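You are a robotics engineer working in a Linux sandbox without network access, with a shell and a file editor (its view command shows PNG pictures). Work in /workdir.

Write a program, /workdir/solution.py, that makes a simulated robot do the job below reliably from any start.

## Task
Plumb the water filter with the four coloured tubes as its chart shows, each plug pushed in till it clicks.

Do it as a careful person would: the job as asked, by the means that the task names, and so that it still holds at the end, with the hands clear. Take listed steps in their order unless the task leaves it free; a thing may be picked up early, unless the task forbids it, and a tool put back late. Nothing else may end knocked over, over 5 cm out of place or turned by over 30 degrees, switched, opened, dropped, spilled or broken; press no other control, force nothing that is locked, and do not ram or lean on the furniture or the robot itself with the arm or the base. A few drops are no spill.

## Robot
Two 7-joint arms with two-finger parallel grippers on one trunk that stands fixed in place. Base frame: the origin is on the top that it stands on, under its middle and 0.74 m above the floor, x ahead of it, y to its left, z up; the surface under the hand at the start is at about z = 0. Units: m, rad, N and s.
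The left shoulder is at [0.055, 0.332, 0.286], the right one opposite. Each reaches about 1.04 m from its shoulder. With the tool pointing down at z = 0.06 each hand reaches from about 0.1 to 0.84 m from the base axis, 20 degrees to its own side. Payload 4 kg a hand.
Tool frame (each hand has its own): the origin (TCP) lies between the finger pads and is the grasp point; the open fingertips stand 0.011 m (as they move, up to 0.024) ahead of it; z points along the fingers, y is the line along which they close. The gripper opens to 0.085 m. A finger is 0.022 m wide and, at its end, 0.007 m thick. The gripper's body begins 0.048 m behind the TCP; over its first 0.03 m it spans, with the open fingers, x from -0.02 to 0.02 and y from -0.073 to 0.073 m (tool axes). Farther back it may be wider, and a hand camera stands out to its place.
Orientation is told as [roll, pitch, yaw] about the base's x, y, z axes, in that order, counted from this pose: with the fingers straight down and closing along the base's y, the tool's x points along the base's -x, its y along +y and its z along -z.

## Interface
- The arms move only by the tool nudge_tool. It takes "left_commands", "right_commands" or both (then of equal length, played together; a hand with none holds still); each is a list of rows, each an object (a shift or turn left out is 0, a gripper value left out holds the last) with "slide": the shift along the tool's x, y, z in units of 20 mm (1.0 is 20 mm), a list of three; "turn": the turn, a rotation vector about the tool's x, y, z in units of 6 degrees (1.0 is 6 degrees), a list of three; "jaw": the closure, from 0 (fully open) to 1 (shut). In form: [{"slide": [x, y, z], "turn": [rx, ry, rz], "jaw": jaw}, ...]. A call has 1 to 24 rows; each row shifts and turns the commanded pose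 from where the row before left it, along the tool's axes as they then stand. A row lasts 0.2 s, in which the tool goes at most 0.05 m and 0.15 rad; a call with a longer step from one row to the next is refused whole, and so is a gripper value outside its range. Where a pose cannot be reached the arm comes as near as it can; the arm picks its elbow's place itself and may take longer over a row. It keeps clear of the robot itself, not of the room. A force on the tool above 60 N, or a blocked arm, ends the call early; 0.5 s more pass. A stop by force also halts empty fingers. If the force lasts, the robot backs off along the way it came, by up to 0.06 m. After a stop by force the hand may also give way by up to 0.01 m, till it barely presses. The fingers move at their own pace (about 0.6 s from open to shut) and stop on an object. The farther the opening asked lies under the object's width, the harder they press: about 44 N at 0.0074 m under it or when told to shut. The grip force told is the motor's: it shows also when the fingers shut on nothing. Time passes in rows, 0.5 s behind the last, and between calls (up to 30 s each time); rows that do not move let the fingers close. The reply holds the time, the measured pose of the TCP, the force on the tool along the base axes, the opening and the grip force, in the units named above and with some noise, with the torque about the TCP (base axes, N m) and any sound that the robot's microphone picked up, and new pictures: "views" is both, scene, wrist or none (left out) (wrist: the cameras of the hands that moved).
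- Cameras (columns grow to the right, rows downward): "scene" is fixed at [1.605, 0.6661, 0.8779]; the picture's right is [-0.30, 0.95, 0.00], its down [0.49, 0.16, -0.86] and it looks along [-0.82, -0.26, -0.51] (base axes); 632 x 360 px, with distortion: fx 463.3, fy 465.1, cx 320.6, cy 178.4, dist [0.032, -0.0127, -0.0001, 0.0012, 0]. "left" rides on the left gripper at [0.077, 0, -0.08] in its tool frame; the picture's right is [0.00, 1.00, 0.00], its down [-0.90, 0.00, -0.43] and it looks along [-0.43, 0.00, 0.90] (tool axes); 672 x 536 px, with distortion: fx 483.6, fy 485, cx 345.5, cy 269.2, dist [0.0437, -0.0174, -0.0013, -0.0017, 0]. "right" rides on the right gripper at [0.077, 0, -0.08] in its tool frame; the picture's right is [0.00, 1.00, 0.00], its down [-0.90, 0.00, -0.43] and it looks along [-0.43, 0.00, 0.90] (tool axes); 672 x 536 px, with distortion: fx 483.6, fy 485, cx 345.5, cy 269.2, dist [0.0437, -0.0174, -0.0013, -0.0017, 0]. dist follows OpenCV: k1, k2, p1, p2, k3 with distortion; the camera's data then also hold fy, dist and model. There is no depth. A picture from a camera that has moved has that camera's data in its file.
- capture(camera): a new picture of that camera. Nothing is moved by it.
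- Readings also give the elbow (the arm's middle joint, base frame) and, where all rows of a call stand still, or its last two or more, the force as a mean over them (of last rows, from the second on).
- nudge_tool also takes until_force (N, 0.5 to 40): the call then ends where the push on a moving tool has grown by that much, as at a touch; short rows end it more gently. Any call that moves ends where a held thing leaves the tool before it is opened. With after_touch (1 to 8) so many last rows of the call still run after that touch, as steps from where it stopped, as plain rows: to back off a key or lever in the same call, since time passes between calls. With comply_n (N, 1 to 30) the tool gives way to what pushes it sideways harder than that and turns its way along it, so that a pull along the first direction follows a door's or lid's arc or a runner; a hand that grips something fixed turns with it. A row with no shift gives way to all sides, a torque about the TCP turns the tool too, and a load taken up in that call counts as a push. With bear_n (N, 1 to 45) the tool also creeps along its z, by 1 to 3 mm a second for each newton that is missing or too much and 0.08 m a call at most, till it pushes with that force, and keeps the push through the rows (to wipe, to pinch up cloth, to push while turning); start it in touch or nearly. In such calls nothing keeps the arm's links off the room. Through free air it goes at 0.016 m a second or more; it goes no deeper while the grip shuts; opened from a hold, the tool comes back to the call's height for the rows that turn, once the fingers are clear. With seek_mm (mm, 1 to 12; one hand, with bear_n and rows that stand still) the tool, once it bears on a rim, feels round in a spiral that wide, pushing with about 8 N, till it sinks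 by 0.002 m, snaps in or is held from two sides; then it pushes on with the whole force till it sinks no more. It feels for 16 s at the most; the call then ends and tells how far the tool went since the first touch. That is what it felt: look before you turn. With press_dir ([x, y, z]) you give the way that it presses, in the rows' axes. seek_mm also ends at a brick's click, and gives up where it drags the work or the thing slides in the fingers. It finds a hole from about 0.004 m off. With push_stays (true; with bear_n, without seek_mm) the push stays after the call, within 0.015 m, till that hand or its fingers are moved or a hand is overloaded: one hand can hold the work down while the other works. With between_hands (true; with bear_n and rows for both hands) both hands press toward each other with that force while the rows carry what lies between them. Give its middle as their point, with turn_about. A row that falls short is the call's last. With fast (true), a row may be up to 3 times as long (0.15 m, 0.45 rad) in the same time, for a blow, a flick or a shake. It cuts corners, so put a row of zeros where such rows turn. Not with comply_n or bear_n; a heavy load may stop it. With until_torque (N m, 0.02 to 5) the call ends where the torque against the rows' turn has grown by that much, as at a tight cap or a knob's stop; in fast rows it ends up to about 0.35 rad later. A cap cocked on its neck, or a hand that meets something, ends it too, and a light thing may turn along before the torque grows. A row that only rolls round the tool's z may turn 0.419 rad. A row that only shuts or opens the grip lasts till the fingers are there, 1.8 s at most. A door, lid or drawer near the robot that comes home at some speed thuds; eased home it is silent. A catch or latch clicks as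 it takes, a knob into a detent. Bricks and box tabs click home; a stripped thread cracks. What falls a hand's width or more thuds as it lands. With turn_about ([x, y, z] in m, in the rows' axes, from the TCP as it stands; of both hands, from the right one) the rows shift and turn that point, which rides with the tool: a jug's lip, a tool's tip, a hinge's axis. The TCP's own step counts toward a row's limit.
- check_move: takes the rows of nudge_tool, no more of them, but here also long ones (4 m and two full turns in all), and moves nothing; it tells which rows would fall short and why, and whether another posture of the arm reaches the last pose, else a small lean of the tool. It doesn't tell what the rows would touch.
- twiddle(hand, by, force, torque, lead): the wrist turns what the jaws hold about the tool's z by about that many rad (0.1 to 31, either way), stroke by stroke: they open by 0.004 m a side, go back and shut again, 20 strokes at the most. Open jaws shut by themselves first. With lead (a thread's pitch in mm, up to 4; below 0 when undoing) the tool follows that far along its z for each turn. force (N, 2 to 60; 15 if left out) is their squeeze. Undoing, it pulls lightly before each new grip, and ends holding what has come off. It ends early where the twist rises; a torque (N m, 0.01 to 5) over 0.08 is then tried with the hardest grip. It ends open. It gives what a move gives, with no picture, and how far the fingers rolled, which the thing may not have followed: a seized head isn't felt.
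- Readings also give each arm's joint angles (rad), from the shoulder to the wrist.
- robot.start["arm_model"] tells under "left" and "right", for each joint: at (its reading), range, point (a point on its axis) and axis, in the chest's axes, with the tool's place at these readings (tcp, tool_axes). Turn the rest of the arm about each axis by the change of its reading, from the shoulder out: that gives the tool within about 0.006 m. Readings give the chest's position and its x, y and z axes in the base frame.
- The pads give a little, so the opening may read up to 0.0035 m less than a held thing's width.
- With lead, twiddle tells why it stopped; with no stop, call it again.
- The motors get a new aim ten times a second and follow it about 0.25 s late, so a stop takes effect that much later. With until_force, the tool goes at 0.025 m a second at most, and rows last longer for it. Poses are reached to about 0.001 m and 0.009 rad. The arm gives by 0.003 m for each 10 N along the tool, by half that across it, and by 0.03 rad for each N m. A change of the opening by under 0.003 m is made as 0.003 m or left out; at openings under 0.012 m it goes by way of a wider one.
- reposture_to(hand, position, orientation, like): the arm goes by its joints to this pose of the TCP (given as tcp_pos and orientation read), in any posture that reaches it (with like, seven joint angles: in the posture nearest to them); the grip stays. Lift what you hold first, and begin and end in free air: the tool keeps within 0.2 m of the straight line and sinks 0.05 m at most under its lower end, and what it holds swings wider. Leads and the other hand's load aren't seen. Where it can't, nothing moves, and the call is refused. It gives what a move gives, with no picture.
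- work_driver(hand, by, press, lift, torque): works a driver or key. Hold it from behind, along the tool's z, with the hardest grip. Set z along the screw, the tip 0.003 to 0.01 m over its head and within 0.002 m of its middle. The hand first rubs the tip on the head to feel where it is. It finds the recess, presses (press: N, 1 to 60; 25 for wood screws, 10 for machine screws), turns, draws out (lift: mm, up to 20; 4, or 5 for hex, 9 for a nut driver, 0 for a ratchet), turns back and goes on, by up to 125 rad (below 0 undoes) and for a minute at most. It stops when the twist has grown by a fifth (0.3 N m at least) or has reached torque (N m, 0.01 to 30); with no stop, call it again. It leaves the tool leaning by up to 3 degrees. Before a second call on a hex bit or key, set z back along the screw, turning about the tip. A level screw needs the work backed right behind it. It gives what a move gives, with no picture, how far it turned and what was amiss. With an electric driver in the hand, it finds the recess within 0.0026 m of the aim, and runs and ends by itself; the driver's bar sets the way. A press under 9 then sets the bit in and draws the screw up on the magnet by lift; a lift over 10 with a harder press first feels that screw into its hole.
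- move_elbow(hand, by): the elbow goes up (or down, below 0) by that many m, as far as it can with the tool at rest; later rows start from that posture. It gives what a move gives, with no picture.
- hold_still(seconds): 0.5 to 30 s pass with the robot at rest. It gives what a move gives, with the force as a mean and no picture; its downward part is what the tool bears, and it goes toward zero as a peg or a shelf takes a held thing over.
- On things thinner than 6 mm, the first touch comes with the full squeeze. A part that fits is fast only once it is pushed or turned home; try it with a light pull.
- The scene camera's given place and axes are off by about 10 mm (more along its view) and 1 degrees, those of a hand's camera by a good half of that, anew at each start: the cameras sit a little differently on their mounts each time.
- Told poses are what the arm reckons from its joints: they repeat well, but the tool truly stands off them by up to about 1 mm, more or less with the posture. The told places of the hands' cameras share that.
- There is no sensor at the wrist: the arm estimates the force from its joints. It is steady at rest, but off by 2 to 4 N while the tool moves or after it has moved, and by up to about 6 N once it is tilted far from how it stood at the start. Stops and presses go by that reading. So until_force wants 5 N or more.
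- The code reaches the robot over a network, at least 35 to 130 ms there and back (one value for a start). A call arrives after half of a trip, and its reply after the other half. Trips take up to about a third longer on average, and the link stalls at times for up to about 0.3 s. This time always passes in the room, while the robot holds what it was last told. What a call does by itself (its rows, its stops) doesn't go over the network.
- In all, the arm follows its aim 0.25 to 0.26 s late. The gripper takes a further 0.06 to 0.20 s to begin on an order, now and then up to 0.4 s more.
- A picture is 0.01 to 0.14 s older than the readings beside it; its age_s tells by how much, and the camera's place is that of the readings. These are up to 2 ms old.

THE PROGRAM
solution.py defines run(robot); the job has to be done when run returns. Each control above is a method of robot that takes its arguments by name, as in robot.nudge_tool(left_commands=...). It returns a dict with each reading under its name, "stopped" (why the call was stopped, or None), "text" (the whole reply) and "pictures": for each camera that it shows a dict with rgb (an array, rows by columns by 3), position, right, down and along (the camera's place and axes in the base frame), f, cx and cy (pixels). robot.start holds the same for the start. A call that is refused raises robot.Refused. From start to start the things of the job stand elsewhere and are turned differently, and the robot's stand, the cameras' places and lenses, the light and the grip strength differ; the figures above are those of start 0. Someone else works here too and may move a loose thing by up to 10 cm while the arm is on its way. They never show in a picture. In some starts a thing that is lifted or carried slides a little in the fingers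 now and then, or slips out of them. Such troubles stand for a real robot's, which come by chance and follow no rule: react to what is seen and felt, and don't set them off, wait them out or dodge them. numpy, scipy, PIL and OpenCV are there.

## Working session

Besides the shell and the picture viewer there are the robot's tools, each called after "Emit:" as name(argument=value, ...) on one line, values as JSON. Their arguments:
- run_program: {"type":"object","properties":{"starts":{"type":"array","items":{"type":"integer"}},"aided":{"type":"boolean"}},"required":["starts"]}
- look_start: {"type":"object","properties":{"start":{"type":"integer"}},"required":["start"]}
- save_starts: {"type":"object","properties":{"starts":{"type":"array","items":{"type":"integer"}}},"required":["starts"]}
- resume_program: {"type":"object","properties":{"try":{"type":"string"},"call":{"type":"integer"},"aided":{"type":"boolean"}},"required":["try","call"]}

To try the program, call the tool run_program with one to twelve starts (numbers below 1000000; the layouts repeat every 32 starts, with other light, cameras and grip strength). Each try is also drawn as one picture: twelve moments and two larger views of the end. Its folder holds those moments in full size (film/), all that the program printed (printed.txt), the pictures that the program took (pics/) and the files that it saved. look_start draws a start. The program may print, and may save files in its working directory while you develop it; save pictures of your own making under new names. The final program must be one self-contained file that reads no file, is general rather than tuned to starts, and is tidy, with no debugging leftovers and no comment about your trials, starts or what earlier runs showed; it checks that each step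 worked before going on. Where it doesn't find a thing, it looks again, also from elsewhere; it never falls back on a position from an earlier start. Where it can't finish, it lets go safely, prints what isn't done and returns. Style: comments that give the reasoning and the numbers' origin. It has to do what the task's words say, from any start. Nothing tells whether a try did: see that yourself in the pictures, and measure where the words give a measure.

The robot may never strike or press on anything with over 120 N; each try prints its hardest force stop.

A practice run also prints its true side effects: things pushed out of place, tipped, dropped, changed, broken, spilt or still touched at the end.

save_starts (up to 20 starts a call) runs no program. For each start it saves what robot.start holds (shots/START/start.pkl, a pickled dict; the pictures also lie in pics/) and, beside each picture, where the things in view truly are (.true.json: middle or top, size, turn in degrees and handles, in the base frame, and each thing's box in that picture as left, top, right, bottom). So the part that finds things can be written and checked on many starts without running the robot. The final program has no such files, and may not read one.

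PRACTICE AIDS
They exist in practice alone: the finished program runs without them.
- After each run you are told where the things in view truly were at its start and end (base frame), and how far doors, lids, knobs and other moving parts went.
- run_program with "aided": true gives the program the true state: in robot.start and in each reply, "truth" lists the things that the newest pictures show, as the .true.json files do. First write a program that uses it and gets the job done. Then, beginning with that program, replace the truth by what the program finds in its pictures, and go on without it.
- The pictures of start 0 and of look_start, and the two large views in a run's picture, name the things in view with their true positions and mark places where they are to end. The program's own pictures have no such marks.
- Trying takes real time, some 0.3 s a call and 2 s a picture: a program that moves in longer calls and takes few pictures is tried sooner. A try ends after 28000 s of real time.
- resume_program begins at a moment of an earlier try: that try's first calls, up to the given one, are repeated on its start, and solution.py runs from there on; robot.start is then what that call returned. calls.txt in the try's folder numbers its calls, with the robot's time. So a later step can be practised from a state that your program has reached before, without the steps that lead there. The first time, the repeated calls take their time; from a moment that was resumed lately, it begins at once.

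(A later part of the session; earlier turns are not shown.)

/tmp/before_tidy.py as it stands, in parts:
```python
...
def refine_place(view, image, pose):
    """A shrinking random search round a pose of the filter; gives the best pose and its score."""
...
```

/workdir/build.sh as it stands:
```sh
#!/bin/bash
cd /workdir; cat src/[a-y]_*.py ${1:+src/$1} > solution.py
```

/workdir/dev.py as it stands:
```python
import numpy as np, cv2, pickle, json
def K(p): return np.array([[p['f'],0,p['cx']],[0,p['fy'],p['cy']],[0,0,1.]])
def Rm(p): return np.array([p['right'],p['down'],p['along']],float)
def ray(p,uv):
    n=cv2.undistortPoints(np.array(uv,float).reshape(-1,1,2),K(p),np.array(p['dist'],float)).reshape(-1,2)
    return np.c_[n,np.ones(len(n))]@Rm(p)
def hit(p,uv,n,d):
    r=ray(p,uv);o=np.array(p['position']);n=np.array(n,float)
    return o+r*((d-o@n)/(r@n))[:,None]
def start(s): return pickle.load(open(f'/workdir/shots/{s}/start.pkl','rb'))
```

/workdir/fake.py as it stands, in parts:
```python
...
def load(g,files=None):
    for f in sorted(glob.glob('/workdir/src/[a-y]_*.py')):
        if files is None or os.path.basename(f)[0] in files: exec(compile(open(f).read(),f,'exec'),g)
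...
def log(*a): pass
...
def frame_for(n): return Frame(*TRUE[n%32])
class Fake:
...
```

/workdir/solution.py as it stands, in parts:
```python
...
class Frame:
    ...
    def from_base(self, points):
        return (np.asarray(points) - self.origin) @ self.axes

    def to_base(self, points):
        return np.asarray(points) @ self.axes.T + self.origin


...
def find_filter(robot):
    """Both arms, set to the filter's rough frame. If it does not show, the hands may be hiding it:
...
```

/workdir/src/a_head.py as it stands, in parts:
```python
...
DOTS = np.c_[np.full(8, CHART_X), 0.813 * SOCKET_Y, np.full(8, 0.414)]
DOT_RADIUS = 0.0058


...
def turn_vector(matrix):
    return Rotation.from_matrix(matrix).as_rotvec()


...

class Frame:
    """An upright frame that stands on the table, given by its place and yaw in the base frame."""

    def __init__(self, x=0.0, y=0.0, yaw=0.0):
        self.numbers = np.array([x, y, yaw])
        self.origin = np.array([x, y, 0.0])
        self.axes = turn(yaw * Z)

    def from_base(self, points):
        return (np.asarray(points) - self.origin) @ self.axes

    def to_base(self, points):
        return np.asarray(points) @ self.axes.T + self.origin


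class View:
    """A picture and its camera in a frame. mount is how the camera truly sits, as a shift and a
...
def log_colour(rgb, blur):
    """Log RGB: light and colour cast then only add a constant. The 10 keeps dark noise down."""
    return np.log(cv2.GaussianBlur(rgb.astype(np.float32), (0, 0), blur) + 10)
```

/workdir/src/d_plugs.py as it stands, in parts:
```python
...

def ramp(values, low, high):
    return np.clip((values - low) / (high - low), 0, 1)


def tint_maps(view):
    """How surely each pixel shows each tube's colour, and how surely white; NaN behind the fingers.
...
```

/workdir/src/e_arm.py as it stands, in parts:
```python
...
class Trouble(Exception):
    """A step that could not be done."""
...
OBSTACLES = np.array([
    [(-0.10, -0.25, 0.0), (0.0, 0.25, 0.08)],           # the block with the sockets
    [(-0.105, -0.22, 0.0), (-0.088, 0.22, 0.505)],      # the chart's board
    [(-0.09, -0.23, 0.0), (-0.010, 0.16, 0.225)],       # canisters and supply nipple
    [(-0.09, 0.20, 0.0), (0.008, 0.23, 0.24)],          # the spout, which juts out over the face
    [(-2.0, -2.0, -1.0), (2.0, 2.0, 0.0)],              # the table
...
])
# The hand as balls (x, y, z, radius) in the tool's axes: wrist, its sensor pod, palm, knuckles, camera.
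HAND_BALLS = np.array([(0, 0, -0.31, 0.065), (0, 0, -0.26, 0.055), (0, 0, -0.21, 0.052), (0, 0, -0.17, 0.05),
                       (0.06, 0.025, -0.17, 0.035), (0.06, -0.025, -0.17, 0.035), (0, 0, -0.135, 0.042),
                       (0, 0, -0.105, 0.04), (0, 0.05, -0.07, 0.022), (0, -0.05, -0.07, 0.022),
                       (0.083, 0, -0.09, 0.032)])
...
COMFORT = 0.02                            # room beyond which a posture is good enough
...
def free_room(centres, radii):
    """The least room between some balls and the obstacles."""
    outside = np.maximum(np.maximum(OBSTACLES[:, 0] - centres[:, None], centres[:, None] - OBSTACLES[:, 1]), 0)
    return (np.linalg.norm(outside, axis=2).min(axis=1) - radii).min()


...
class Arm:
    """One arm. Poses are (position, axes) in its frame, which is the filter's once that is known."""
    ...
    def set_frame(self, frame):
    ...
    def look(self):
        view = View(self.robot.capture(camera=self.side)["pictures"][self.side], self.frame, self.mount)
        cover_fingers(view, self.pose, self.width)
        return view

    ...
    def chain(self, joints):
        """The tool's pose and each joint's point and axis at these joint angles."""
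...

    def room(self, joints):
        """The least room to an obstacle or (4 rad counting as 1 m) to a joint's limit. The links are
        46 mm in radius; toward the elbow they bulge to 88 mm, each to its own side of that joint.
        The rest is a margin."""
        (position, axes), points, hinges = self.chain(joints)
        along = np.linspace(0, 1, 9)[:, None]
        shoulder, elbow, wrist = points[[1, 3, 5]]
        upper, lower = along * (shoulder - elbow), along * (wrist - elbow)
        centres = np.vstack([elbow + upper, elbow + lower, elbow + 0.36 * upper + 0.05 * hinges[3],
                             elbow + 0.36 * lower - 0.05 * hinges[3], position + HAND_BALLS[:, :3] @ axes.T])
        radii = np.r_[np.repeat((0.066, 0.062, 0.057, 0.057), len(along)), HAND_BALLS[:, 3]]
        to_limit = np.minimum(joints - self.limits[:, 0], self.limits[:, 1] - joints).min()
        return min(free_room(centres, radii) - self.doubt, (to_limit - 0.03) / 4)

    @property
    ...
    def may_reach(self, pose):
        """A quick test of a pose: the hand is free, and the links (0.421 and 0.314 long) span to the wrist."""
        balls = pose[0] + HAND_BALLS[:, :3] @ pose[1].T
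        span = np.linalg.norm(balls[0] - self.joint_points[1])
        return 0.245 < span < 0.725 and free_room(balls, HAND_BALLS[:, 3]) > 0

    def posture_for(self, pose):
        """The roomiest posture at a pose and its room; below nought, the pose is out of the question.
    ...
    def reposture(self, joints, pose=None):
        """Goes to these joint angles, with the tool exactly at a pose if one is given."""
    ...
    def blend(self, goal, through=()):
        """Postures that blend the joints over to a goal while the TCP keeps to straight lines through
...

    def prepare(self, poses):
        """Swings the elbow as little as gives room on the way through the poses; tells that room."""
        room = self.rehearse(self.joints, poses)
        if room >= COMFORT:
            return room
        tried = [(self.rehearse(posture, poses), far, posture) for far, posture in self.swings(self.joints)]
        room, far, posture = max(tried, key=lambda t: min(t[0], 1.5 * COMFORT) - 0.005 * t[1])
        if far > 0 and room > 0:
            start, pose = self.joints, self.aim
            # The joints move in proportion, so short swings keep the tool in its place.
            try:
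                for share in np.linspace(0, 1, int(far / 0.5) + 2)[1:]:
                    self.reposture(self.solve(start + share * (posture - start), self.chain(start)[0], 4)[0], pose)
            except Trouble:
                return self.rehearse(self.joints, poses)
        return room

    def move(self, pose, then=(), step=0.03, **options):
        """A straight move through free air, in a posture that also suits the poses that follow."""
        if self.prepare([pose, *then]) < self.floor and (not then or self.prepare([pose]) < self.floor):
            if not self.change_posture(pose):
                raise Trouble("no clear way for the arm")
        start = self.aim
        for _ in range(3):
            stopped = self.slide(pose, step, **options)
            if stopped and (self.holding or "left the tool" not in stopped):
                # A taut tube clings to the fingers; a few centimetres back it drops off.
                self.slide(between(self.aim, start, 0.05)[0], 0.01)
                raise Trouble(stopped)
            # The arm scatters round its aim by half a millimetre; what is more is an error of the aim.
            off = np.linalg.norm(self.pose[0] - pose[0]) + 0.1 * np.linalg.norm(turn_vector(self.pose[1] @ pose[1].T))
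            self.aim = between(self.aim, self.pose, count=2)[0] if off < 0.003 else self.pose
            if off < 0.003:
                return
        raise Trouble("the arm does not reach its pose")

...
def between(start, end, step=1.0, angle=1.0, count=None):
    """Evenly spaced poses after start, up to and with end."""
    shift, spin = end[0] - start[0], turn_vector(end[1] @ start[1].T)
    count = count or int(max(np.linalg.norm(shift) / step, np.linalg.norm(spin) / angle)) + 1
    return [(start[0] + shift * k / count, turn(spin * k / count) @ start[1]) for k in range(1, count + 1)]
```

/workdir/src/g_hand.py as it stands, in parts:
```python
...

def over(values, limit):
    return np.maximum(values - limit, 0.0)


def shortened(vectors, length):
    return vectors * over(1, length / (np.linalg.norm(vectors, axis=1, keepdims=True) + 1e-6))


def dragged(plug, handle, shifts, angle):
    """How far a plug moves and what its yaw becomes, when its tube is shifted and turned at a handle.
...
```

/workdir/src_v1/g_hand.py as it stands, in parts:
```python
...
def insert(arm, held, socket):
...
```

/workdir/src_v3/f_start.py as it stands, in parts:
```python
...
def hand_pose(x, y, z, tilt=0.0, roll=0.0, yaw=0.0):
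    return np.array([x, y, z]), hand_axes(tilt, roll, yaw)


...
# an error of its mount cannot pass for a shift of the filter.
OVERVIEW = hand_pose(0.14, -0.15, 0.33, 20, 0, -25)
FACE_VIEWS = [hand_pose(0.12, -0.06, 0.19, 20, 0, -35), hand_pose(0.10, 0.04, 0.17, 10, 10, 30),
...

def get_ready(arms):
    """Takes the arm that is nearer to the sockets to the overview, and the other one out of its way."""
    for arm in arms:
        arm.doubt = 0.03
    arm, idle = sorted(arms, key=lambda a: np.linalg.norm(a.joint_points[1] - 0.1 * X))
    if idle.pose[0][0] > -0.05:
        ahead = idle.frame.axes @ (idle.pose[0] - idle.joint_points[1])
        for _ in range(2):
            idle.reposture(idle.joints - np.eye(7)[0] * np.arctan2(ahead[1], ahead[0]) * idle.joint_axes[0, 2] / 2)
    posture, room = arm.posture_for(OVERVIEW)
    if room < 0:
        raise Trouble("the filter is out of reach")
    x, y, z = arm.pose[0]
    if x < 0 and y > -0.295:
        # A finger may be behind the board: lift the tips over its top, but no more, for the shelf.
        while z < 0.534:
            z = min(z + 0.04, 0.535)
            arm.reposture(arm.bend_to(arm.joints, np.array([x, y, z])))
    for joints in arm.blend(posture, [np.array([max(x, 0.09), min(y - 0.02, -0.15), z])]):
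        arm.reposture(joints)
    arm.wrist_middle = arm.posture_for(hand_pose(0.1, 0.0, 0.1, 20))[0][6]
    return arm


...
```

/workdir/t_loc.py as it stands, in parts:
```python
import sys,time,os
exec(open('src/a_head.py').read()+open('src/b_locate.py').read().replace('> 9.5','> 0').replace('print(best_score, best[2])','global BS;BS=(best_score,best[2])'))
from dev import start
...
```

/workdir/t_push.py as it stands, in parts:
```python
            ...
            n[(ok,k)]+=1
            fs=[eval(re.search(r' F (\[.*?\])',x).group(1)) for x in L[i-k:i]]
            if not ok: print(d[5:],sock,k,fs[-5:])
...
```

```bash
cd /workdir && cat > t_opt.py <<'EOF'
from fake import *
import os
R=pickle.load(open('rough.pkl','rb'))
def links(a,q):
    (p,A),pts,h=a.chain(q); al=np.linspace(0,1,9)[:,None]
    return (p,A),np.vstack([pts[3]+al*(pts[5]-pts[3])])
def shelf(c): 
    d=np.c_[c[:,0]+.22,.792-c[:,2]]
    return np.linalg.norm(np.maximum(d,0),axis=1)+np.minimum(d.max(1),0)
def true_shelf(a,q):
    (p,A),pts,h=a.chain(q); al=np.linspace(0,1,41)[:,None]
    return min(shelf(pts[3]+al*(pts[5]-pts[3])).min()-0.033,shelf(pts[5][None]).min()-0.046)
def best(a,q,place,A0):
    def err(x):
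        (p,A),c=links(a,x)
        return np.r_[1000*(p-place),30*turn_vector(A@A0.T),200*over(0.10,shelf(c)),1*(x-q)]
    lo,hi=(a.limits+(0.04,-0.04)).T
    return least_squares(err,np.clip(q,lo+1e-3,hi-1e-3),bounds=(lo,hi)).x
if __name__=='__main__':
  for n in [37,1015,23,47,24,9,1020,224,39,1009,35,18,1033,1027,1,1016,52,1010,1023,63,1007,91,30,2,1037]:
    r=Fake(n); a=r.f['left']; q=a.joints; (p,A),_,_=a.chain(q)
    q1=best(a,q,p,A); q2=best(a,q1,np.r_[p[:2],max(p[2],0.53)],A)
    t=lambda q:np.degrees(turn_vector(a.chain(q)[0][1]@A.T)).round()
    print(n,p.round(2),'%.3f %.3f %.3f'%(true_shelf(a,q),true_shelf(a,q1),true_shelf(a,q2)),q.round(1),q2.round(1),t(q2))
EOF
python t_opt.py | sed 's/  */ /g; s/\[ /[/g'
```

```text
37 [-0.08 -0.33 0.51] 0.005 0.049 0.049 [0.9 -0.3 0.4 1.4 0.1 2. 2.6] [-0.7 -0.4 -0.7 1.3 0. 2. 3. ] [15. 7. 12.]
1015 [-0.08 -0.33 0.5 ] 0.007 0.049 0.048 [0.9 -0.3 0.4 1.5 0.1 2. 2.6] [-0.7 -0.4 -0.7 1.4 0.1 2. 3. ] [15. 7. 13.]
23 [-0.08 -0.33 0.5 ] 0.009 0.049 0.049 [0.8 -0.3 0.3 1.5 0.1 2. 2.7] [-0.7 -0.4 -0.7 1.3 0. 2. 3. ] [14. 7. 12.]
47 [-0.04 -0.33 0.52] 0.011 0.052 0.051 [1.1 -0.2 0.5 1.3 0.1 2. 2.6] [-0.8 -0.3 -0.8 1.3 -0.1 2. 3. ] [10. 4. 10.]
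24 [-0.06 -0.33 0.46] 0.032 0.061 0.039 [0.9 -0.3 0.4 1.6 0.1 1.8 2.7] [2. -0.8 0.7 1.4 0.2 2. 1.9] [-27. -10. -0.]
9 [-0.06 -0.33 0.46] 0.036 0.060 0.039 [1.3 -0.4 0.6 1.6 0.2 1.9 2.4] [2. -0.8 0.7 1.4 0.2 2. 1.9] [-28. -10. -0.]
1020 [-0.06 -0.33 0.51] 0.010 0.050 0.049 [0.7 -0.3 0.3 1.4 0.1 2. 2.7] [-0.8 -0.3 -0.7 1.3 -0. 2. 3. ] [13. 6. 12.]
224 [-0.06 -0.33 0.51] 0.011 0.039 0.039 [1.2 -0.3 0.5 1.4 0.2 2. 2.5] [2. -0.8 0.7 1.4 0.2 2. 1.9] [-27. -11. 0.]
39 [-0.05 -0.33 0.49] 0.030 0.048 0.039 [1.5 -0.4 0.7 1.5 0.3 2. 2.3] [2. -0.8 0.7 1.4 0.2 2. 1.9] [-24. -11. -0.]
1009 [-0.06 -0.33 0.52] 0.006 0.050 0.050 [1.2 -0.3 0.5 1.3 0.2 2. 2.6] [-0.8 -0.3 -0.7 1.3 -0. 2. 3. ] [12. 5. 11.]
35 [-0.13 -0.25 0.52] 0.037 0.055 0.057 [-1.2 -0.3 -0.5 1.3 -0.1 2. -2.5] [-1.4 -0.4 -0.6 1.3 -0.2 2. -2.4] [6. 3. 0.]
18 [-0.13 -0.25 0.52] 0.016 0.057 0.058 [-0.8 -0.2 -0.3 1.3 -0.1 2. -2.7] [-1.4 -0.4 -0.6 1.3 -0.2 2. -2.4] [6. 3. 0.]
1033 [-0.13 -0.25 0.51] 0.022 0.054 0.058 [-0.8 -0.2 -0.3 1.4 -0.1 2. -2.7] [-1.4 -0.4 -0.6 1.3 -0.2 2. -2.4] [6. 3. -0.]
1027 [-0.11 -0.25 0.48] 0.036 0.059 0.064 [-0.8 -0.2 -0.4 1.5 -0.1 1.9 -2.7] [-1.4 -0.3 -0.6 1.3 -0.2 2. -2.5] [6. 1. 0.]
1 [-0.12 -0.25 0.46] 0.047 0.058 0.063 [-0.9 -0.3 -0.4 1.6 -0.1 1.8 -2.7] [-1.4 -0.4 -0.6 1.3 -0.2 2. -2.4] [6. 2. 0.]
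1016 [-0.11 -0.25 0.51] 0.027 0.066 0.064 [-0.8 -0.2 -0.4 1.4 -0.1 2. -2.8] [-1.4 -0.3 -0.7 1.3 -0.2 2. -2.5] [5. 1. -0.]
52 [-0.11 -0.25 0.46] 0.046 0.067 0.064 [-0.8 -0.2 -0.4 1.5 -0.1 1.8 -2.8] [-1.4 -0.3 -0.7 1.3 -0.2 2. -2.5] [5. 1. 0.]
1010 [-0.08 -0.25 0.49] 0.038 0.067 0.065 [-0.8 -0.2 -0.5 1.4 -0.1 1.9 -2.8] [-1.4 -0.3 -0.8 1.3 -0.2 2. -2.6] [4. -0. 0.]
1023 [-0.05 -0.24 0.54] 0.009 0.048 0.049 [1.1 -0.2 0.9 1.2 0.1 2.1 3. ] [-1.2 -0.1 -1.1 1.2 0.1 2. 3. ] [11. 8. 14.]
63 [-0.1 -0.16 0.48] 0.030 0.071 0.066 [-0.3 -0. 0.1 1.3 0. 1.8 -2.8] [1.3 0.2 2. 1.2 -0.2 2. -2.5] [2. 0. -0.]
1007 [-0.09 -0.16 0.46] 0.039 0.086 0.066 [-0.2 -0. 0.1 1.4 0. 1.8 -2.8] [1.2 0.2 1.9 1.2 -0.2 2. -2.5] [2. -0. -0.]
91 [-0.16 -0.09 0.46] 0.015 0.047 0.049 [-0.2 0.1 0.5 1.3 -0. 1.8 -2.5] [0.5 0.3 1.5 1. -0.2 2. -2.2] [3. 7. 0.]
30 [-0.09 -0.08 0.46] 0.075 0.075 0.066 [0.2 0.2 0.8 1.2 -0.1 1.8 -2.6] [0.1 0.2 0.8 0.9 -0.2 2. -2.6] [3. -0. 0.]
2 [-0.09 0. 0.46] 0.087 0.087 0.066 [-0.2 0.4 0.5 0.9 -0.2 1.9 -2.5] [-0.3 0.4 0.4 0.7 -0.1 2. -2.6] [6. -1. -0.]
1037 [-0.18 0.04 0.46] -0.002 0.044 0.049 [-0.5 0.4 0.3 0.9 -0.1 1.9 -2.4] [-0.1 0.5 1. 0.7 -0.3 2. -2.2] [8. 11. -0.]
```

```bash
cd /workdir && python - <<'EOF'
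def sub(f,a,b):
    f='src/'+f; s=open(f).read(); assert s.count(a)==1,(f,a,s.count(a)); open(f,'w').write(s.replace(a,b))
sub('a_head.py','DOT_RADIUS = 0.0058\n','')
sub('g_hand.py','''def over(values, limit):
    return np.maximum(values - limit, 0.0)


''','')
sub('d_plugs.py','''def ramp(values, low, high):
    return np.clip((values - low) / (high - low), 0, 1)


''','')
sub('a_head.py','''class Frame:''','''def over(values, limit):
    return np.maximum(values - limit, 0.0)


def ramp(values, low, high):
    return np.clip((values - low) / (high - low), 0, 1)


class Frame:''')
sub('e_arm.py','''    """The least room between some balls and the obstacles."""''','''    """The room between each of some balls and the obstacles."""''')
sub('e_arm.py','return (np.linalg.norm(outside, axis=2).min(axis=1) - radii).min()','return np.linalg.norm(outside, axis=2).min(axis=1) - radii')
sub('e_arm.py','free_room(balls, HAND_BALLS[:, 3]) > 0','free_room(balls, HAND_BALLS[:, 3]).min() > 0')
sub('e_arm.py','''    def room(self, joints):
        """The least room to an obstacle or (4 rad counting as 1 m) to a joint's limit. The links are
        46 mm in radius; toward the elbow they bulge to 88 mm, each to its own side of that joint.
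        The rest is a margin."""''','''    def gaps(self, joints):
        """The room round each of the balls that stand for the arm. The links are 46 mm in radius; toward
        the elbow they bulge to 88 mm, each to its own side of that joint. The rest is a margin."""''')
sub('e_arm.py','''        to_limit = np.minimum(joints - self.limits[:, 0], self.limits[:, 1] - joints).min()
        return min(free_room(centres, radii) - self.doubt, (to_limit - 0.03) / 4)
''','''        return free_room(centres, radii)

    def room(self, joints):
        """The least room to an obstacle or (4 rad counting as 1 m) to a joint's limit."""
        to_limit = np.minimum(joints - self.limits[:, 0], self.limits[:, 1] - joints).min()
        return min(self.gaps(joints).min() - self.doubt, (to_limit - 0.03) / 4)
''')
sub('e_arm.py','''    def prepare(self, poses):''','''    def creep(self, pose):
        """A short step in a tight place, in which the elbow swings and the hand leans to gain room; tells
        how far the joints went. The weights rate 1 mm off the place like 5 mm of room, 2 degrees of
        lean or half a radian of a joint. Steps of 0.25 rad keep the tool within 2 mm of its line."""
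        def errors(joints):
            position, axes = self.chain(joints)[0]
            return np.r_[1000 * (position - pose[0]), 200 * over(COMFORT, self.gaps(joints)),
                         (30, 30, 300) * turn_vector(axes @ pose[1].T), 2 * (joints - start)]

        start = np.clip(self.joints, *(self.limits + (0.03, -0.03)).T)
        bounds = np.clip([start - 0.25, start + 0.25], *(self.limits + (0.029, -0.029)).T)
        joints = least_squares(errors, start, bounds=bounds).x
        self.reposture(joints)
        return np.abs(joints - start).max()

    def prepare(self, poses):''')
s=open('src/f_start.py').read()
a=s.index('def get_ready'); b=s.index('    for _ in range(3):\n        sightings')
s=s[:a]+'''def look_again(arm, *others):
    """Sets the arms' frame anew from a hand's view of the whole face. That is good to a centimetre,
    if a third of the marks' weight shows."""
    view = View(arm.look().picture)
    place, score = refine_place(view, log_colour(view.rgb, 1.5), np.insert(arm.frame.numbers, 2, 0.0))
    log("overview", *place.round(4), score)
    if score > 6:
        for each in arm, *others:
            each.set_frame(Frame(*place[[0, 1, 3]]))
            each.doubt = 0.01


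def come_forward(arm):
    """Brings a hand out from over the filter, where the forearm may all but touch the shelf. If a finger
    (they spread 6 cm) may be behind the board, the tips are lifted 2 cm over its top first."""
    place, axes = arm.chain(arm.joints)[0]
    if place[1] + 0.06 + arm.doubt > OBSTACLES[BOARD, 0, 1]:
        for _ in range(5):
            if arm.creep((place, axes)) < 0.2:
                break
        for pose in between((place, axes), (place + over(0.532, place[2]) * Z, axes), 0.02):
            arm.creep(pose)
        place = pose[0]
    for pose in between((place, axes), (place + (0.05 - place[0]) * X - 0.01 * Y, axes), 0.04):
        arm.creep(pose)


def get_ready(arms):
    """Takes the arm that is nearer to the sockets to the overview, and the other one out of its way."""
    for arm in arms:
        arm.doubt = 0.03
    arm, idle = sorted(arms, key=lambda a: np.linalg.norm(a.joint_points[1] - 0.1 * X))
    if idle.pose[0][0] > -0.05:
        # The working hand is then by the board, and needs to know better where that stands.
        with contextlib.suppress(Trouble):
            idle.move(SIDE_VIEW)
            look_again(idle, arm)
        ahead = idle.frame.axes @ (idle.pose[0] - idle.joint_points[1])
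        for _ in range(2):
            idle.reposture(idle.joints - np.eye(7)[0] * np.arctan2(ahead[1], ahead[0]) * idle.joint_axes[0, 2] / 2)
    posture, room = arm.posture_for(OVERVIEW)
    if room < 0:
        raise Trouble("the filter is out of reach")
    if arm.pose[0][0] < 0:
        come_forward(arm)
    x, y, z = arm.pose[0]
    for joints in arm.blend(posture, [np.array([max(x, 0.09), min(y - 0.02, -0.15), z])]):
        arm.reposture(joints)
    arm.wrist_middle = arm.posture_for(hand_pose(0.1, 0.0, 0.1, 20))[0][6]
    return arm


def measure_filter(arm):
    """Sets the arm's frame and its camera's mount from the sockets' rims."""
    look_again(arm)
'''+s[b:]
s=s.replace('''OVERVIEW = hand_pose''','''SIDE_VIEW = hand_pose(0.20, -0.34, 0.35, 35, 0, -50)
OVERVIEW = hand_pose''').replace('OBSTACLES[BOARD, 0, 1]','BOARD[0, 1]')
open('src/f_start.py','w').write(s)
sub('e_arm.py','''# The hand as balls''','''BOARD = OBSTACLES[1]
# The hand as balls''')
EOF
cat > t_open.py <<'EOF'
from fake import *
import fake,os
from t_opt import true_shelf
R=pickle.load(open('rough.pkl','rb')); rng=np.random.default_rng(1)
FING=np.array([(x,s*y,z) for x in(-.011,.011) for s in(1,-1) for y0,y1,z in((.0425,.05,.011),(.0425,.055,0),(.0425,.058,-.01),(.0425,.062,-.02),(.0425,.066,-.03),(.0425,.07,-.04),(0,.073,-.048)) for y in np.linspace(y0,y1,5)])
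def board(a,q):
    p,A=a.chain(q)[0]; c=p+FING@A.T
    d=np.maximum(np.array([-.101,-.218,0])-c,c-np.array([-.091,.218,.501]))
    return (np.linalg.norm(np.maximum(d,0),axis=1)+np.minimum(d.max(1),0)).min()
out=[]
for n in (list(map(int,sys.argv[2:])) or sorted(R)):
    r=Fake(n); r.st['text']=''; r.st['stopped']=None
    arms=[Arm(r,x) for x in('left','right')]; [a.set_frame(Frame(*R[n])) for a in arms]
    def la(*arms):
        f=Frame(*(r.frame.numbers+float(sys.argv[1])*rng.normal(size=3)*(1,1,2)))
        for a in arms: a.set_frame(f); a.doubt=0.01
    fake.look_again=la
    side='left' if r.frame.numbers[1]>0 else 'right'; t=r.f[side]; Q=[t.joints]; old=r.reposture_to
    def rp(hand,**k):
        o=old(hand,**k)
        if hand==side: Q.append(r.q[hand])
        return o
    r.reposture_to=rp; t0=time.time(); get_ready(arms)
    path=[q for a,b in zip(Q,Q[1:]) for q in np.linspace(a,b,5)]
    S=[true_shelf(t,q) for q in path]; B=[board(t,q) for q in path]
    tilt=max(np.degrees(np.arccos(-t.chain(q)[0][1][2,2])) for q in path if t.chain(q)[0][0][0]<0.0 or q is path[0])
    out.append((min(S)-min(S[0],.03),min(B)-min(B[0],.015),n,t.pose[0].round(2),'shelf %.3f %.3f board %.3f %.3f'%(S[0],min(S),B[0],min(B)),'tilt %.0f'%tilt,len(Q),'swing %.1f'%max(abs(q[0]-Q[0][0]) for q in Q),'%.1fs'%(time.time()-t0)))
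for k in (0,1):
    for o in sorted(out,key=lambda o:o[k])[:12]: print(*o[2:])
    print()
print(max(o[6] for o in out),sorted(o[5] for o in out)[::10])
EOF
time python t_open.py 0.009 | sed 's/  */ /g; s/\[ /[/g'
```

```text
119 [-0.12 -0.25 0.46] shelf 0.057 0.028 board 0.027 0.020 tilt 5 18 swing 1.6 0.5s
60 [-0.09 -0.16 0.46] shelf 0.039 0.029 board 0.007 0.007 tilt 3 18 swing 0.8 0.6s
6 [-0.05 -0.33 0.49] shelf 0.022 0.022 board 0.056 0.056 tilt 7 9 swing 0.8 0.4s
15 [-0.07 -0.33 0.48] shelf 0.020 0.020 board 0.057 0.057 tilt 7 10 swing 0.6 0.4s
17 [-0.07 -0.33 0.49] shelf 0.016 0.016 board 0.058 0.058 tilt 6 10 swing 1.0 0.4s
18 [-0.13 -0.25 0.52] shelf 0.016 0.016 board 0.052 0.021 tilt 7 18 swing 1.2 0.6s
19 [-0.13 -0.25 0.52] shelf 0.015 0.015 board 0.055 0.021 tilt 8 18 swing 1.2 0.6s
23 [-0.08 -0.33 0.5 ] shelf 0.009 0.009 board 0.063 0.063 tilt 7 11 swing 0.6 0.4s
27 [-0.04 -0.33 0.51] shelf 0.017 0.017 board 0.063 0.063 tilt 6 9 swing 0.7 0.3s
32 [-0.05 -0.33 0.52] shelf 0.008 0.008 board 0.066 0.066 tilt 3 10 swing 0.5 0.4s
37 [-0.08 -0.33 0.51] shelf 0.005 0.005 board 0.065 0.065 tilt 10 10 swing 0.5 0.4s
39 [-0.05 -0.33 0.48] shelf 0.030 0.030 board 0.056 0.056 tilt 5 9 swing 1.1 0.4s

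91 [-0.16 -0.09 0.46] shelf 0.015 0.015 board 0.005 0.001 tilt 7 23 swing 0.7 0.7s
59 [-0.1 -0.16 0.46] shelf 0.038 0.038 board 0.007 0.006 tilt 6 22 swing 1.6 0.8s
63 [-0.1 -0.16 0.48] shelf 0.030 0.030 board 0.010 0.008 tilt 7 21 swing 1.6 0.7s
1007 [-0.09 -0.16 0.46] shelf 0.039 0.039 board 0.007 0.006 tilt 6 18 swing 1.1 0.7s
1037 [-0.18 0.04 0.46] shelf -0.002 -0.002 board 0.023 0.014 tilt 9 20 swing 0.9 0.6s
77 [-0.09 -0.16 0.46] shelf 0.039 0.035 board 0.007 0.006 tilt 6 18 swing 1.1 0.5s
1010 [-0.08 -0.25 0.49] shelf 0.038 0.033 board 0.006 0.006 tilt 3 18 swing 1.2 0.6s
109 [-0.09 -0.25 0.48] shelf 0.072 0.034 board 0.008 0.008 tilt 3 17 swing 1.7 0.5s
126 [-0.1 -0.16 0.46] shelf 0.038 0.033 board 0.007 0.007 tilt 6 18 swing 1.1 0.6s
50 [-0.1 -0.25 0.46] shelf 0.050 0.037 board 0.014 0.014 tilt 3 18 swing 1.3 0.5s
36 [-0.1 -0.25 0.46] shelf 0.067 0.033 board 0.014 0.014 tilt 4 18 swing 1.6 0.6s
2 [-0.09 0. 0.46] shelf 0.087 0.058 board 0.006 0.006 tilt 7 18 swing 0.5 0.6s

23 ['tilt 0', 'tilt 0', 'tilt 0', 'tilt 0', 'tilt 2', 'tilt 3', 'tilt 3', 'tilt 4', 'tilt 4', 'tilt 5', 'tilt 6', 'tilt 7']
real	0m43.771s
user	0m43.736s
sys	0m0.112s
```

```bash
cd /workdir && python - <<'EOF'
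def sub(f,a,b):
    f='src/'+f; s=open(f).read(); assert s.count(a)==1,(f,a,s.count(a)); open(f,'w').write(s.replace(a,b))
sub('e_arm.py','''        """A short step in a tight place, in which the elbow swings and the hand leans to gain room; tells
        how far the joints went. The weights rate 1 mm off the place like 5 mm of room, 2 degrees of
        lean or half a radian of a joint. Steps of 0.25 rad keep the tool within 2 mm of its line."""
        def errors(joints):
            position, axes = self.chain(joints)[0]
            return np.r_[1000 * (position - pose[0]), 200 * over(COMFORT, self.gaps(joints)),
                         (30, 30, 300) * turn_vector(axes @ pose[1].T), 2 * (joints - start)]

''','''        """A short step in a tight place, in which the elbow swings and the hand leans to gain room; tells
        how far the joints went. The weights rate 1 mm off the place like 5 mm of room, 2 degrees of
        lean or half a radian of a joint. Steps of 0.25 rad keep the tool within 2 mm of its line."""
        def errors(joints):
            position, axes = self.chain(joints)[0]
            return np.r_[1000 * (position - pose[0]), 200 * over(COMFORT, self.gaps(joints)),
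                         (stiff, stiff, 300) * turn_vector(axes @ pose[1].T), 2 * (joints - start)]

        stiff = 30 + 2000 * over(BOARD[1, 2] + 0.01, pose[0][2])      # fingers beside the board can lean less
''')
EOF
python t_open.py 0.009 | sed 's/  */ /g; s/\[ /[/g'; python t_open.py 0.02 | sed 's/  */ /g; s/\[ /[/g'
```

```text
119 [-0.12 -0.25 0.46] shelf 0.057 0.028 board 0.027 0.020 tilt 5 18 swing 1.6 0.5s
60 [-0.09 -0.16 0.46] shelf 0.039 0.028 board 0.007 0.007 tilt 3 18 swing 0.8 0.5s
6 [-0.05 -0.33 0.49] shelf 0.022 0.022 board 0.056 0.056 tilt 1 9 swing 0.8 0.4s
15 [-0.07 -0.33 0.48] shelf 0.020 0.020 board 0.057 0.056 tilt 2 10 swing 0.6 0.3s
17 [-0.07 -0.33 0.49] shelf 0.016 0.016 board 0.058 0.057 tilt 1 10 swing 0.7 0.3s
18 [-0.13 -0.25 0.52] shelf 0.016 0.016 board 0.052 0.021 tilt 7 18 swing 1.2 0.5s
19 [-0.13 -0.25 0.52] shelf 0.015 0.015 board 0.055 0.021 tilt 8 18 swing 1.2 0.5s
23 [-0.08 -0.33 0.5 ] shelf 0.009 0.009 board 0.063 0.063 tilt 5 11 swing 0.7 0.4s
27 [-0.04 -0.33 0.51] shelf 0.017 0.017 board 0.063 0.063 tilt 6 9 swing 0.7 0.3s
32 [-0.05 -0.33 0.52] shelf 0.008 0.008 board 0.066 0.066 tilt 3 10 swing 0.5 0.4s
37 [-0.08 -0.33 0.51] shelf 0.005 0.005 board 0.065 0.065 tilt 5 10 swing 0.5 0.4s
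39 [-0.05 -0.33 0.48] shelf 0.030 0.030 board 0.056 0.056 tilt 1 9 swing 1.1 0.3s

91 [-0.16 -0.09 0.46] shelf 0.015 0.015 board 0.005 0.000 tilt 7 24 swing 0.7 0.7s
1037 [-0.18 0.04 0.46] shelf -0.002 -0.002 board 0.023 0.014 tilt 9 23 swing 0.9 0.8s
63 [-0.1 -0.16 0.48] shelf 0.030 0.030 board 0.010 0.009 tilt 3 21 swing 2.4 0.6s
1007 [-0.09 -0.16 0.46] shelf 0.039 0.037 board 0.007 0.007 tilt 2 22 swing 2.5 0.8s
59 [-0.1 -0.16 0.46] shelf 0.038 0.037 board 0.007 0.007 tilt 2 22 swing 2.4 0.6s
1010 [-0.08 -0.25 0.49] shelf 0.038 0.033 board 0.006 0.006 tilt 3 18 swing 1.2 0.6s
109 [-0.09 -0.25 0.48] shelf 0.072 0.034 board 0.008 0.008 tilt 3 17 swing 1.7 0.5s
126 [-0.1 -0.16 0.46] shelf 0.038 0.037 board 0.007 0.007 tilt 2 22 swing 2.4 0.7s
77 [-0.09 -0.16 0.46] shelf 0.039 0.037 board 0.007 0.007 tilt 2 22 swing 2.4 0.6s
52 [-0.11 -0.25 0.46] shelf 0.046 0.033 board 0.014 0.014 tilt 4 19 swing 1.2 0.5s
50 [-0.1 -0.25 0.46] shelf 0.050 0.037 board 0.014 0.014 tilt 3 18 swing 1.3 0.5s
36 [-0.1 -0.25 0.46] shelf 0.067 0.033 board 0.014 0.014 tilt 4 18 swing 1.6 0.5s

24 ['tilt 0', 'tilt 0', 'tilt 0', 'tilt 0', 'tilt 0', 'tilt 1', 'tilt 3', 'tilt 3', 'tilt 4', 'tilt 4', 'tilt 5', 'tilt 6']
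9 [-0.06 -0.33 0.46] shelf 0.036 0.010 board 0.050 0.050 tilt 20 15 swing 0.8 0.5s
1001 [-0.12 -0.25 0.46] shelf 0.058 0.021 board 0.026 0.020 tilt 6 18 swing 1.5 0.5s
119 [-0.12 -0.25 0.46] shelf 0.057 0.022 board 0.027 0.020 tilt 6 18 swing 1.6 0.5s
1012 [-0.12 -0.25 0.5 ] shelf 0.026 0.019 board 0.046 0.020 tilt 6 16 swing 1.2 0.5s
60 [-0.09 -0.16 0.46] shelf 0.039 0.023 board 0.007 0.007 tilt 3 17 swing 0.5 0.5s
1019 [-0.12 -0.25 0.46] shelf 0.053 0.023 board 0.029 0.020 tilt 6 18 swing 1.6 0.6s
45 [-0.1 -0.25 0.46] shelf 0.050 0.027 board 0.012 0.012 tilt 5 18 swing 1.3 0.5s
1 [-0.12 -0.25 0.46] shelf 0.047 0.028 board 0.027 0.020 tilt 5 18 swing 1.3 0.4s
1029 [-0.1 -0.16 0.48] shelf 0.032 0.028 board 0.017 0.016 tilt 4 18 swing 0.9 0.5s
62 [-0.1 -0.25 0.46] shelf 0.069 0.029 board 0.010 0.010 tilt 5 17 swing 1.6 0.4s
6 [-0.05 -0.33 0.49] shelf 0.022 0.022 board 0.056 0.056 tilt 1 9 swing 0.8 0.4s
15 [-0.07 -0.33 0.48] shelf 0.020 0.020 board 0.057 0.056 tilt 1 11 swing 0.6 0.4s

91 [-0.16 -0.09 0.46] shelf 0.015 0.015 board 0.005 -0.001 tilt 9 24 swing 0.7 0.8s
1007 [-0.09 -0.16 0.46] shelf 0.039 0.039 board 0.007 0.006 tilt 2 22 swing 2.5 0.8s
1010 [-0.08 -0.25 0.49] shelf 0.038 0.038 board 0.006 0.006 tilt 5 19 swing 1.2 0.6s
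63 [-0.1 -0.16 0.48] shelf 0.030 0.030 board 0.010 0.009 tilt 3 21 swing 2.5 0.7s
59 [-0.1 -0.16 0.46] shelf 0.038 0.038 board 0.007 0.007 tilt 2 23 swing 2.3 0.7s
109 [-0.09 -0.25 0.48] shelf 0.072 0.034 board 0.008 0.008 tilt 3 17 swing 1.8 0.5s
77 [-0.09 -0.16 0.46] shelf 0.039 0.037 board 0.007 0.007 tilt 2 22 swing 2.4 0.7s
52 [-0.11 -0.25 0.46] shelf 0.046 0.033 board 0.014 0.014 tilt 5 20 swing 1.2 0.6s
3 [-0.1 -0.25 0.46] shelf 0.066 0.034 board 0.015 0.015 tilt 4 19 swing 1.5 0.6s
50 [-0.1 -0.25 0.46] shelf 0.050 0.038 board 0.014 0.014 tilt 3 18 swing 1.3 0.5s
36 [-0.1 -0.25 0.46] shelf 0.067 0.034 board 0.014 0.014 tilt 5 19 swing 1.6 0.6s
2 [-0.09 0. 0.46] shelf 0.087 0.057 board 0.006 0.006 tilt 7 18 swing 0.5 0.6s

24 ['tilt 0', 'tilt 0', 'tilt 0', 'tilt 0', 'tilt 0', 'tilt 1', 'tilt 3', 'tilt 3', 'tilt 4', 'tilt 4', 'tilt 5', 'tilt 6']
```

```bash
cd /workdir && sed -i 's/np.r_\[1000 \* (position - pose\[0\]), 200/np.r_[3000 * (position - pose[0]), 200/; s/The weights rate 1 mm off the place like 5 mm of room, 2 degrees of/The weights rate 1 mm off the place like 15 mm of room, 6 degrees of/; s/lean or half a radian of a joint/lean or 1.5 rad of a joint/' src/e_arm.py && sed -i 's/^    out.append/    if len(sys.argv)==3:\n        for q in Q: print(t.chain(q)[0][0],np.degrees(turn_vector(t.chain(q)[0][1]@t.chain(Q[0])[0][1].T)).round(1),q.round(2),"%.3f %.3f"%(true_shelf(t,q),board(t,q)))\n    out.append/' t_open.py && python t_open.py 0.0 91 | head -16;  python t_open.py 0.009 | sed 's/  */ /g; s/\[ /[/g' | sed -n '1,3p;14,18p'
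```

```text
[-0.163 -0.088  0.46 ] [0. 0. 0.] [-0.17  0.08  0.49  1.29 -0.04  1.78 -2.49] 0.015 0.005
[-0.163 -0.088  0.46 ] [-0.6  2.1 -0. ] [ 0.06  0.1   0.74  1.28 -0.04  1.8  -2.47] 0.026 0.003
[-0.163 -0.088  0.46 ] [-0.5  1.9 -0. ] [ 0.26  0.12  0.99  1.29 -0.07  1.8  -2.43] 0.025 0.003
[-0.163 -0.088  0.46 ] [-0.3  1.7 -0. ] [ 0.43  0.15  1.24  1.3  -0.12  1.8  -2.36] 0.023 0.003
[-0.163 -0.088  0.46 ] [-0.1  1.4 -0. ] [ 0.55  0.22  1.49  1.3  -0.2   1.81 -2.25] 0.022 0.004
[-0.163 -0.088  0.46 ] [-0.   1.2 -0. ] [ 0.55  0.37  1.74  1.3  -0.36  1.87 -2.06] 0.021 0.004
[-0.163 -0.088  0.478] [0.  2.1 0. ] [ 0.5   0.42  1.8   1.23 -0.41  1.96 -2.  ] 0.022 0.008
[-0.163 -0.088  0.496] [0.  3.1 0. ] [ 0.47  0.42  1.77  1.15 -0.4   2.01 -2.01] 0.027 0.013
[-0.163 -0.088  0.514] [ 0.6  4.4 -0. ] [ 0.46  0.32  1.58  1.08 -0.28  2.01 -2.15] 0.034 0.018
[-0.163 -0.088  0.532] [ 2.3  4.5 -0. ] [ 0.41  0.23  1.36  1.02 -0.17  2.01 -2.28] 0.035 0.025
[-0.127 -0.09   0.532] [ 2.  -0.1 -0. ] [ 0.33  0.19  1.15  1.   -0.2   2.01 -2.42] 0.045 0.019
[-0.092 -0.092  0.532] [ 2.  -0.5 -0. ] [ 0.26  0.2   0.95  0.97 -0.18  2.01 -2.55] 0.064 0.025
[-0.056 -0.093  0.532] [ 2.1 -0.8 -0. ] [ 0.2   0.21  0.77  0.93 -0.17  2.01 -2.67] 0.075 0.020
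[-0.021 -0.095  0.532] [ 2.4 -1.2 -0. ] [ 0.14  0.24  0.58  0.87 -0.15  2.01 -2.78] 0.085 0.034
[ 0.015 -0.097  0.532] [ 2.8 -1.8 -0. ] [ 0.08  0.27  0.4   0.81 -0.12  2.01 -2.89] 0.094 0.066
[ 0.05  -0.098  0.532] [ 3.4 -2.6 -0. ] [ 0.04  0.32  0.25  0.74 -0.09  2.01 -2.99] 0.105 0.099
119 [-0.12 -0.25 0.46] shelf 0.057 0.028 board 0.027 0.020 tilt 5 18 swing 1.6 0.5s
60 [-0.09 -0.16 0.46] shelf 0.039 0.028 board 0.007 0.007 tilt 3 18 swing 0.8 0.6s
1023 [-0.05 -0.24 0.54] shelf 0.009 0.009 board 0.026 0.026 tilt 12 14 swing 0.9 0.5s
91 [-0.16 -0.09 0.46] shelf 0.015 0.015 board 0.005 0.002 tilt 7 24 swing 0.7 0.9s
63 [-0.1 -0.16 0.48] shelf 0.030 0.030 board 0.010 0.009 tilt 3 21 swing 2.4 0.8s
1037 [-0.18 0.04 0.46] shelf -0.002 -0.002 board 0.023 0.015 tilt 9 23 swing 0.9 0.9s
59 [-0.1 -0.16 0.46] shelf 0.038 0.037 board 0.007 0.007 tilt 2 22 swing 2.4 0.8s
126 [-0.1 -0.16 0.46] shelf 0.038 0.037 board 0.007 0.007 tilt 2 22 swing 2.4 0.9s
```

```bash
cd /workdir && ./build.sh z_try.py && cat >> solution.py <<'EOF'


def real_run(robot):
    arm = get_ready(find_filter(robot))
    look_again(arm)
EOF
cat > t_ol.py <<'EOF'
import sys,re,glob
from fake import *
for f in sorted(glob.glob(f'runs/{sys.argv[1]}_start*/log.txt')):
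    n=int(f.split('start')[1].split('/')[0]); L=open(f).read().splitlines(); T=frame_for(n)
    errs=[]
    for l in L:
        if l.startswith('overview'):
            v=[float(x) for x in l.split()[1:]]; errs.append(((1000*(T.from_base(Frame(v[0],v[1],v[3]).to_base(np.array([-.09,-.22,0])))-(-.09,-.22,0))[:2]).round().tolist(),round(v[4],1)))
    k=[i for i,l in enumerate(L) if l.startswith('overview')]
    F=[np.linalg.norm(eval(re.search(r' F (\[.*?\])',l).group(1))) for l in L[:k[min(1,len(k)-1)]] if ' F [' in l]
    print(n,errs,'maxF %.1f'%max(F),len(F),[l[l.index('STOP'):] for l in L if 'STOP' in l],[l for l in L if 'Error' in l or 'Trouble' in l][:1])
EOF
```

```text
(no output)
```

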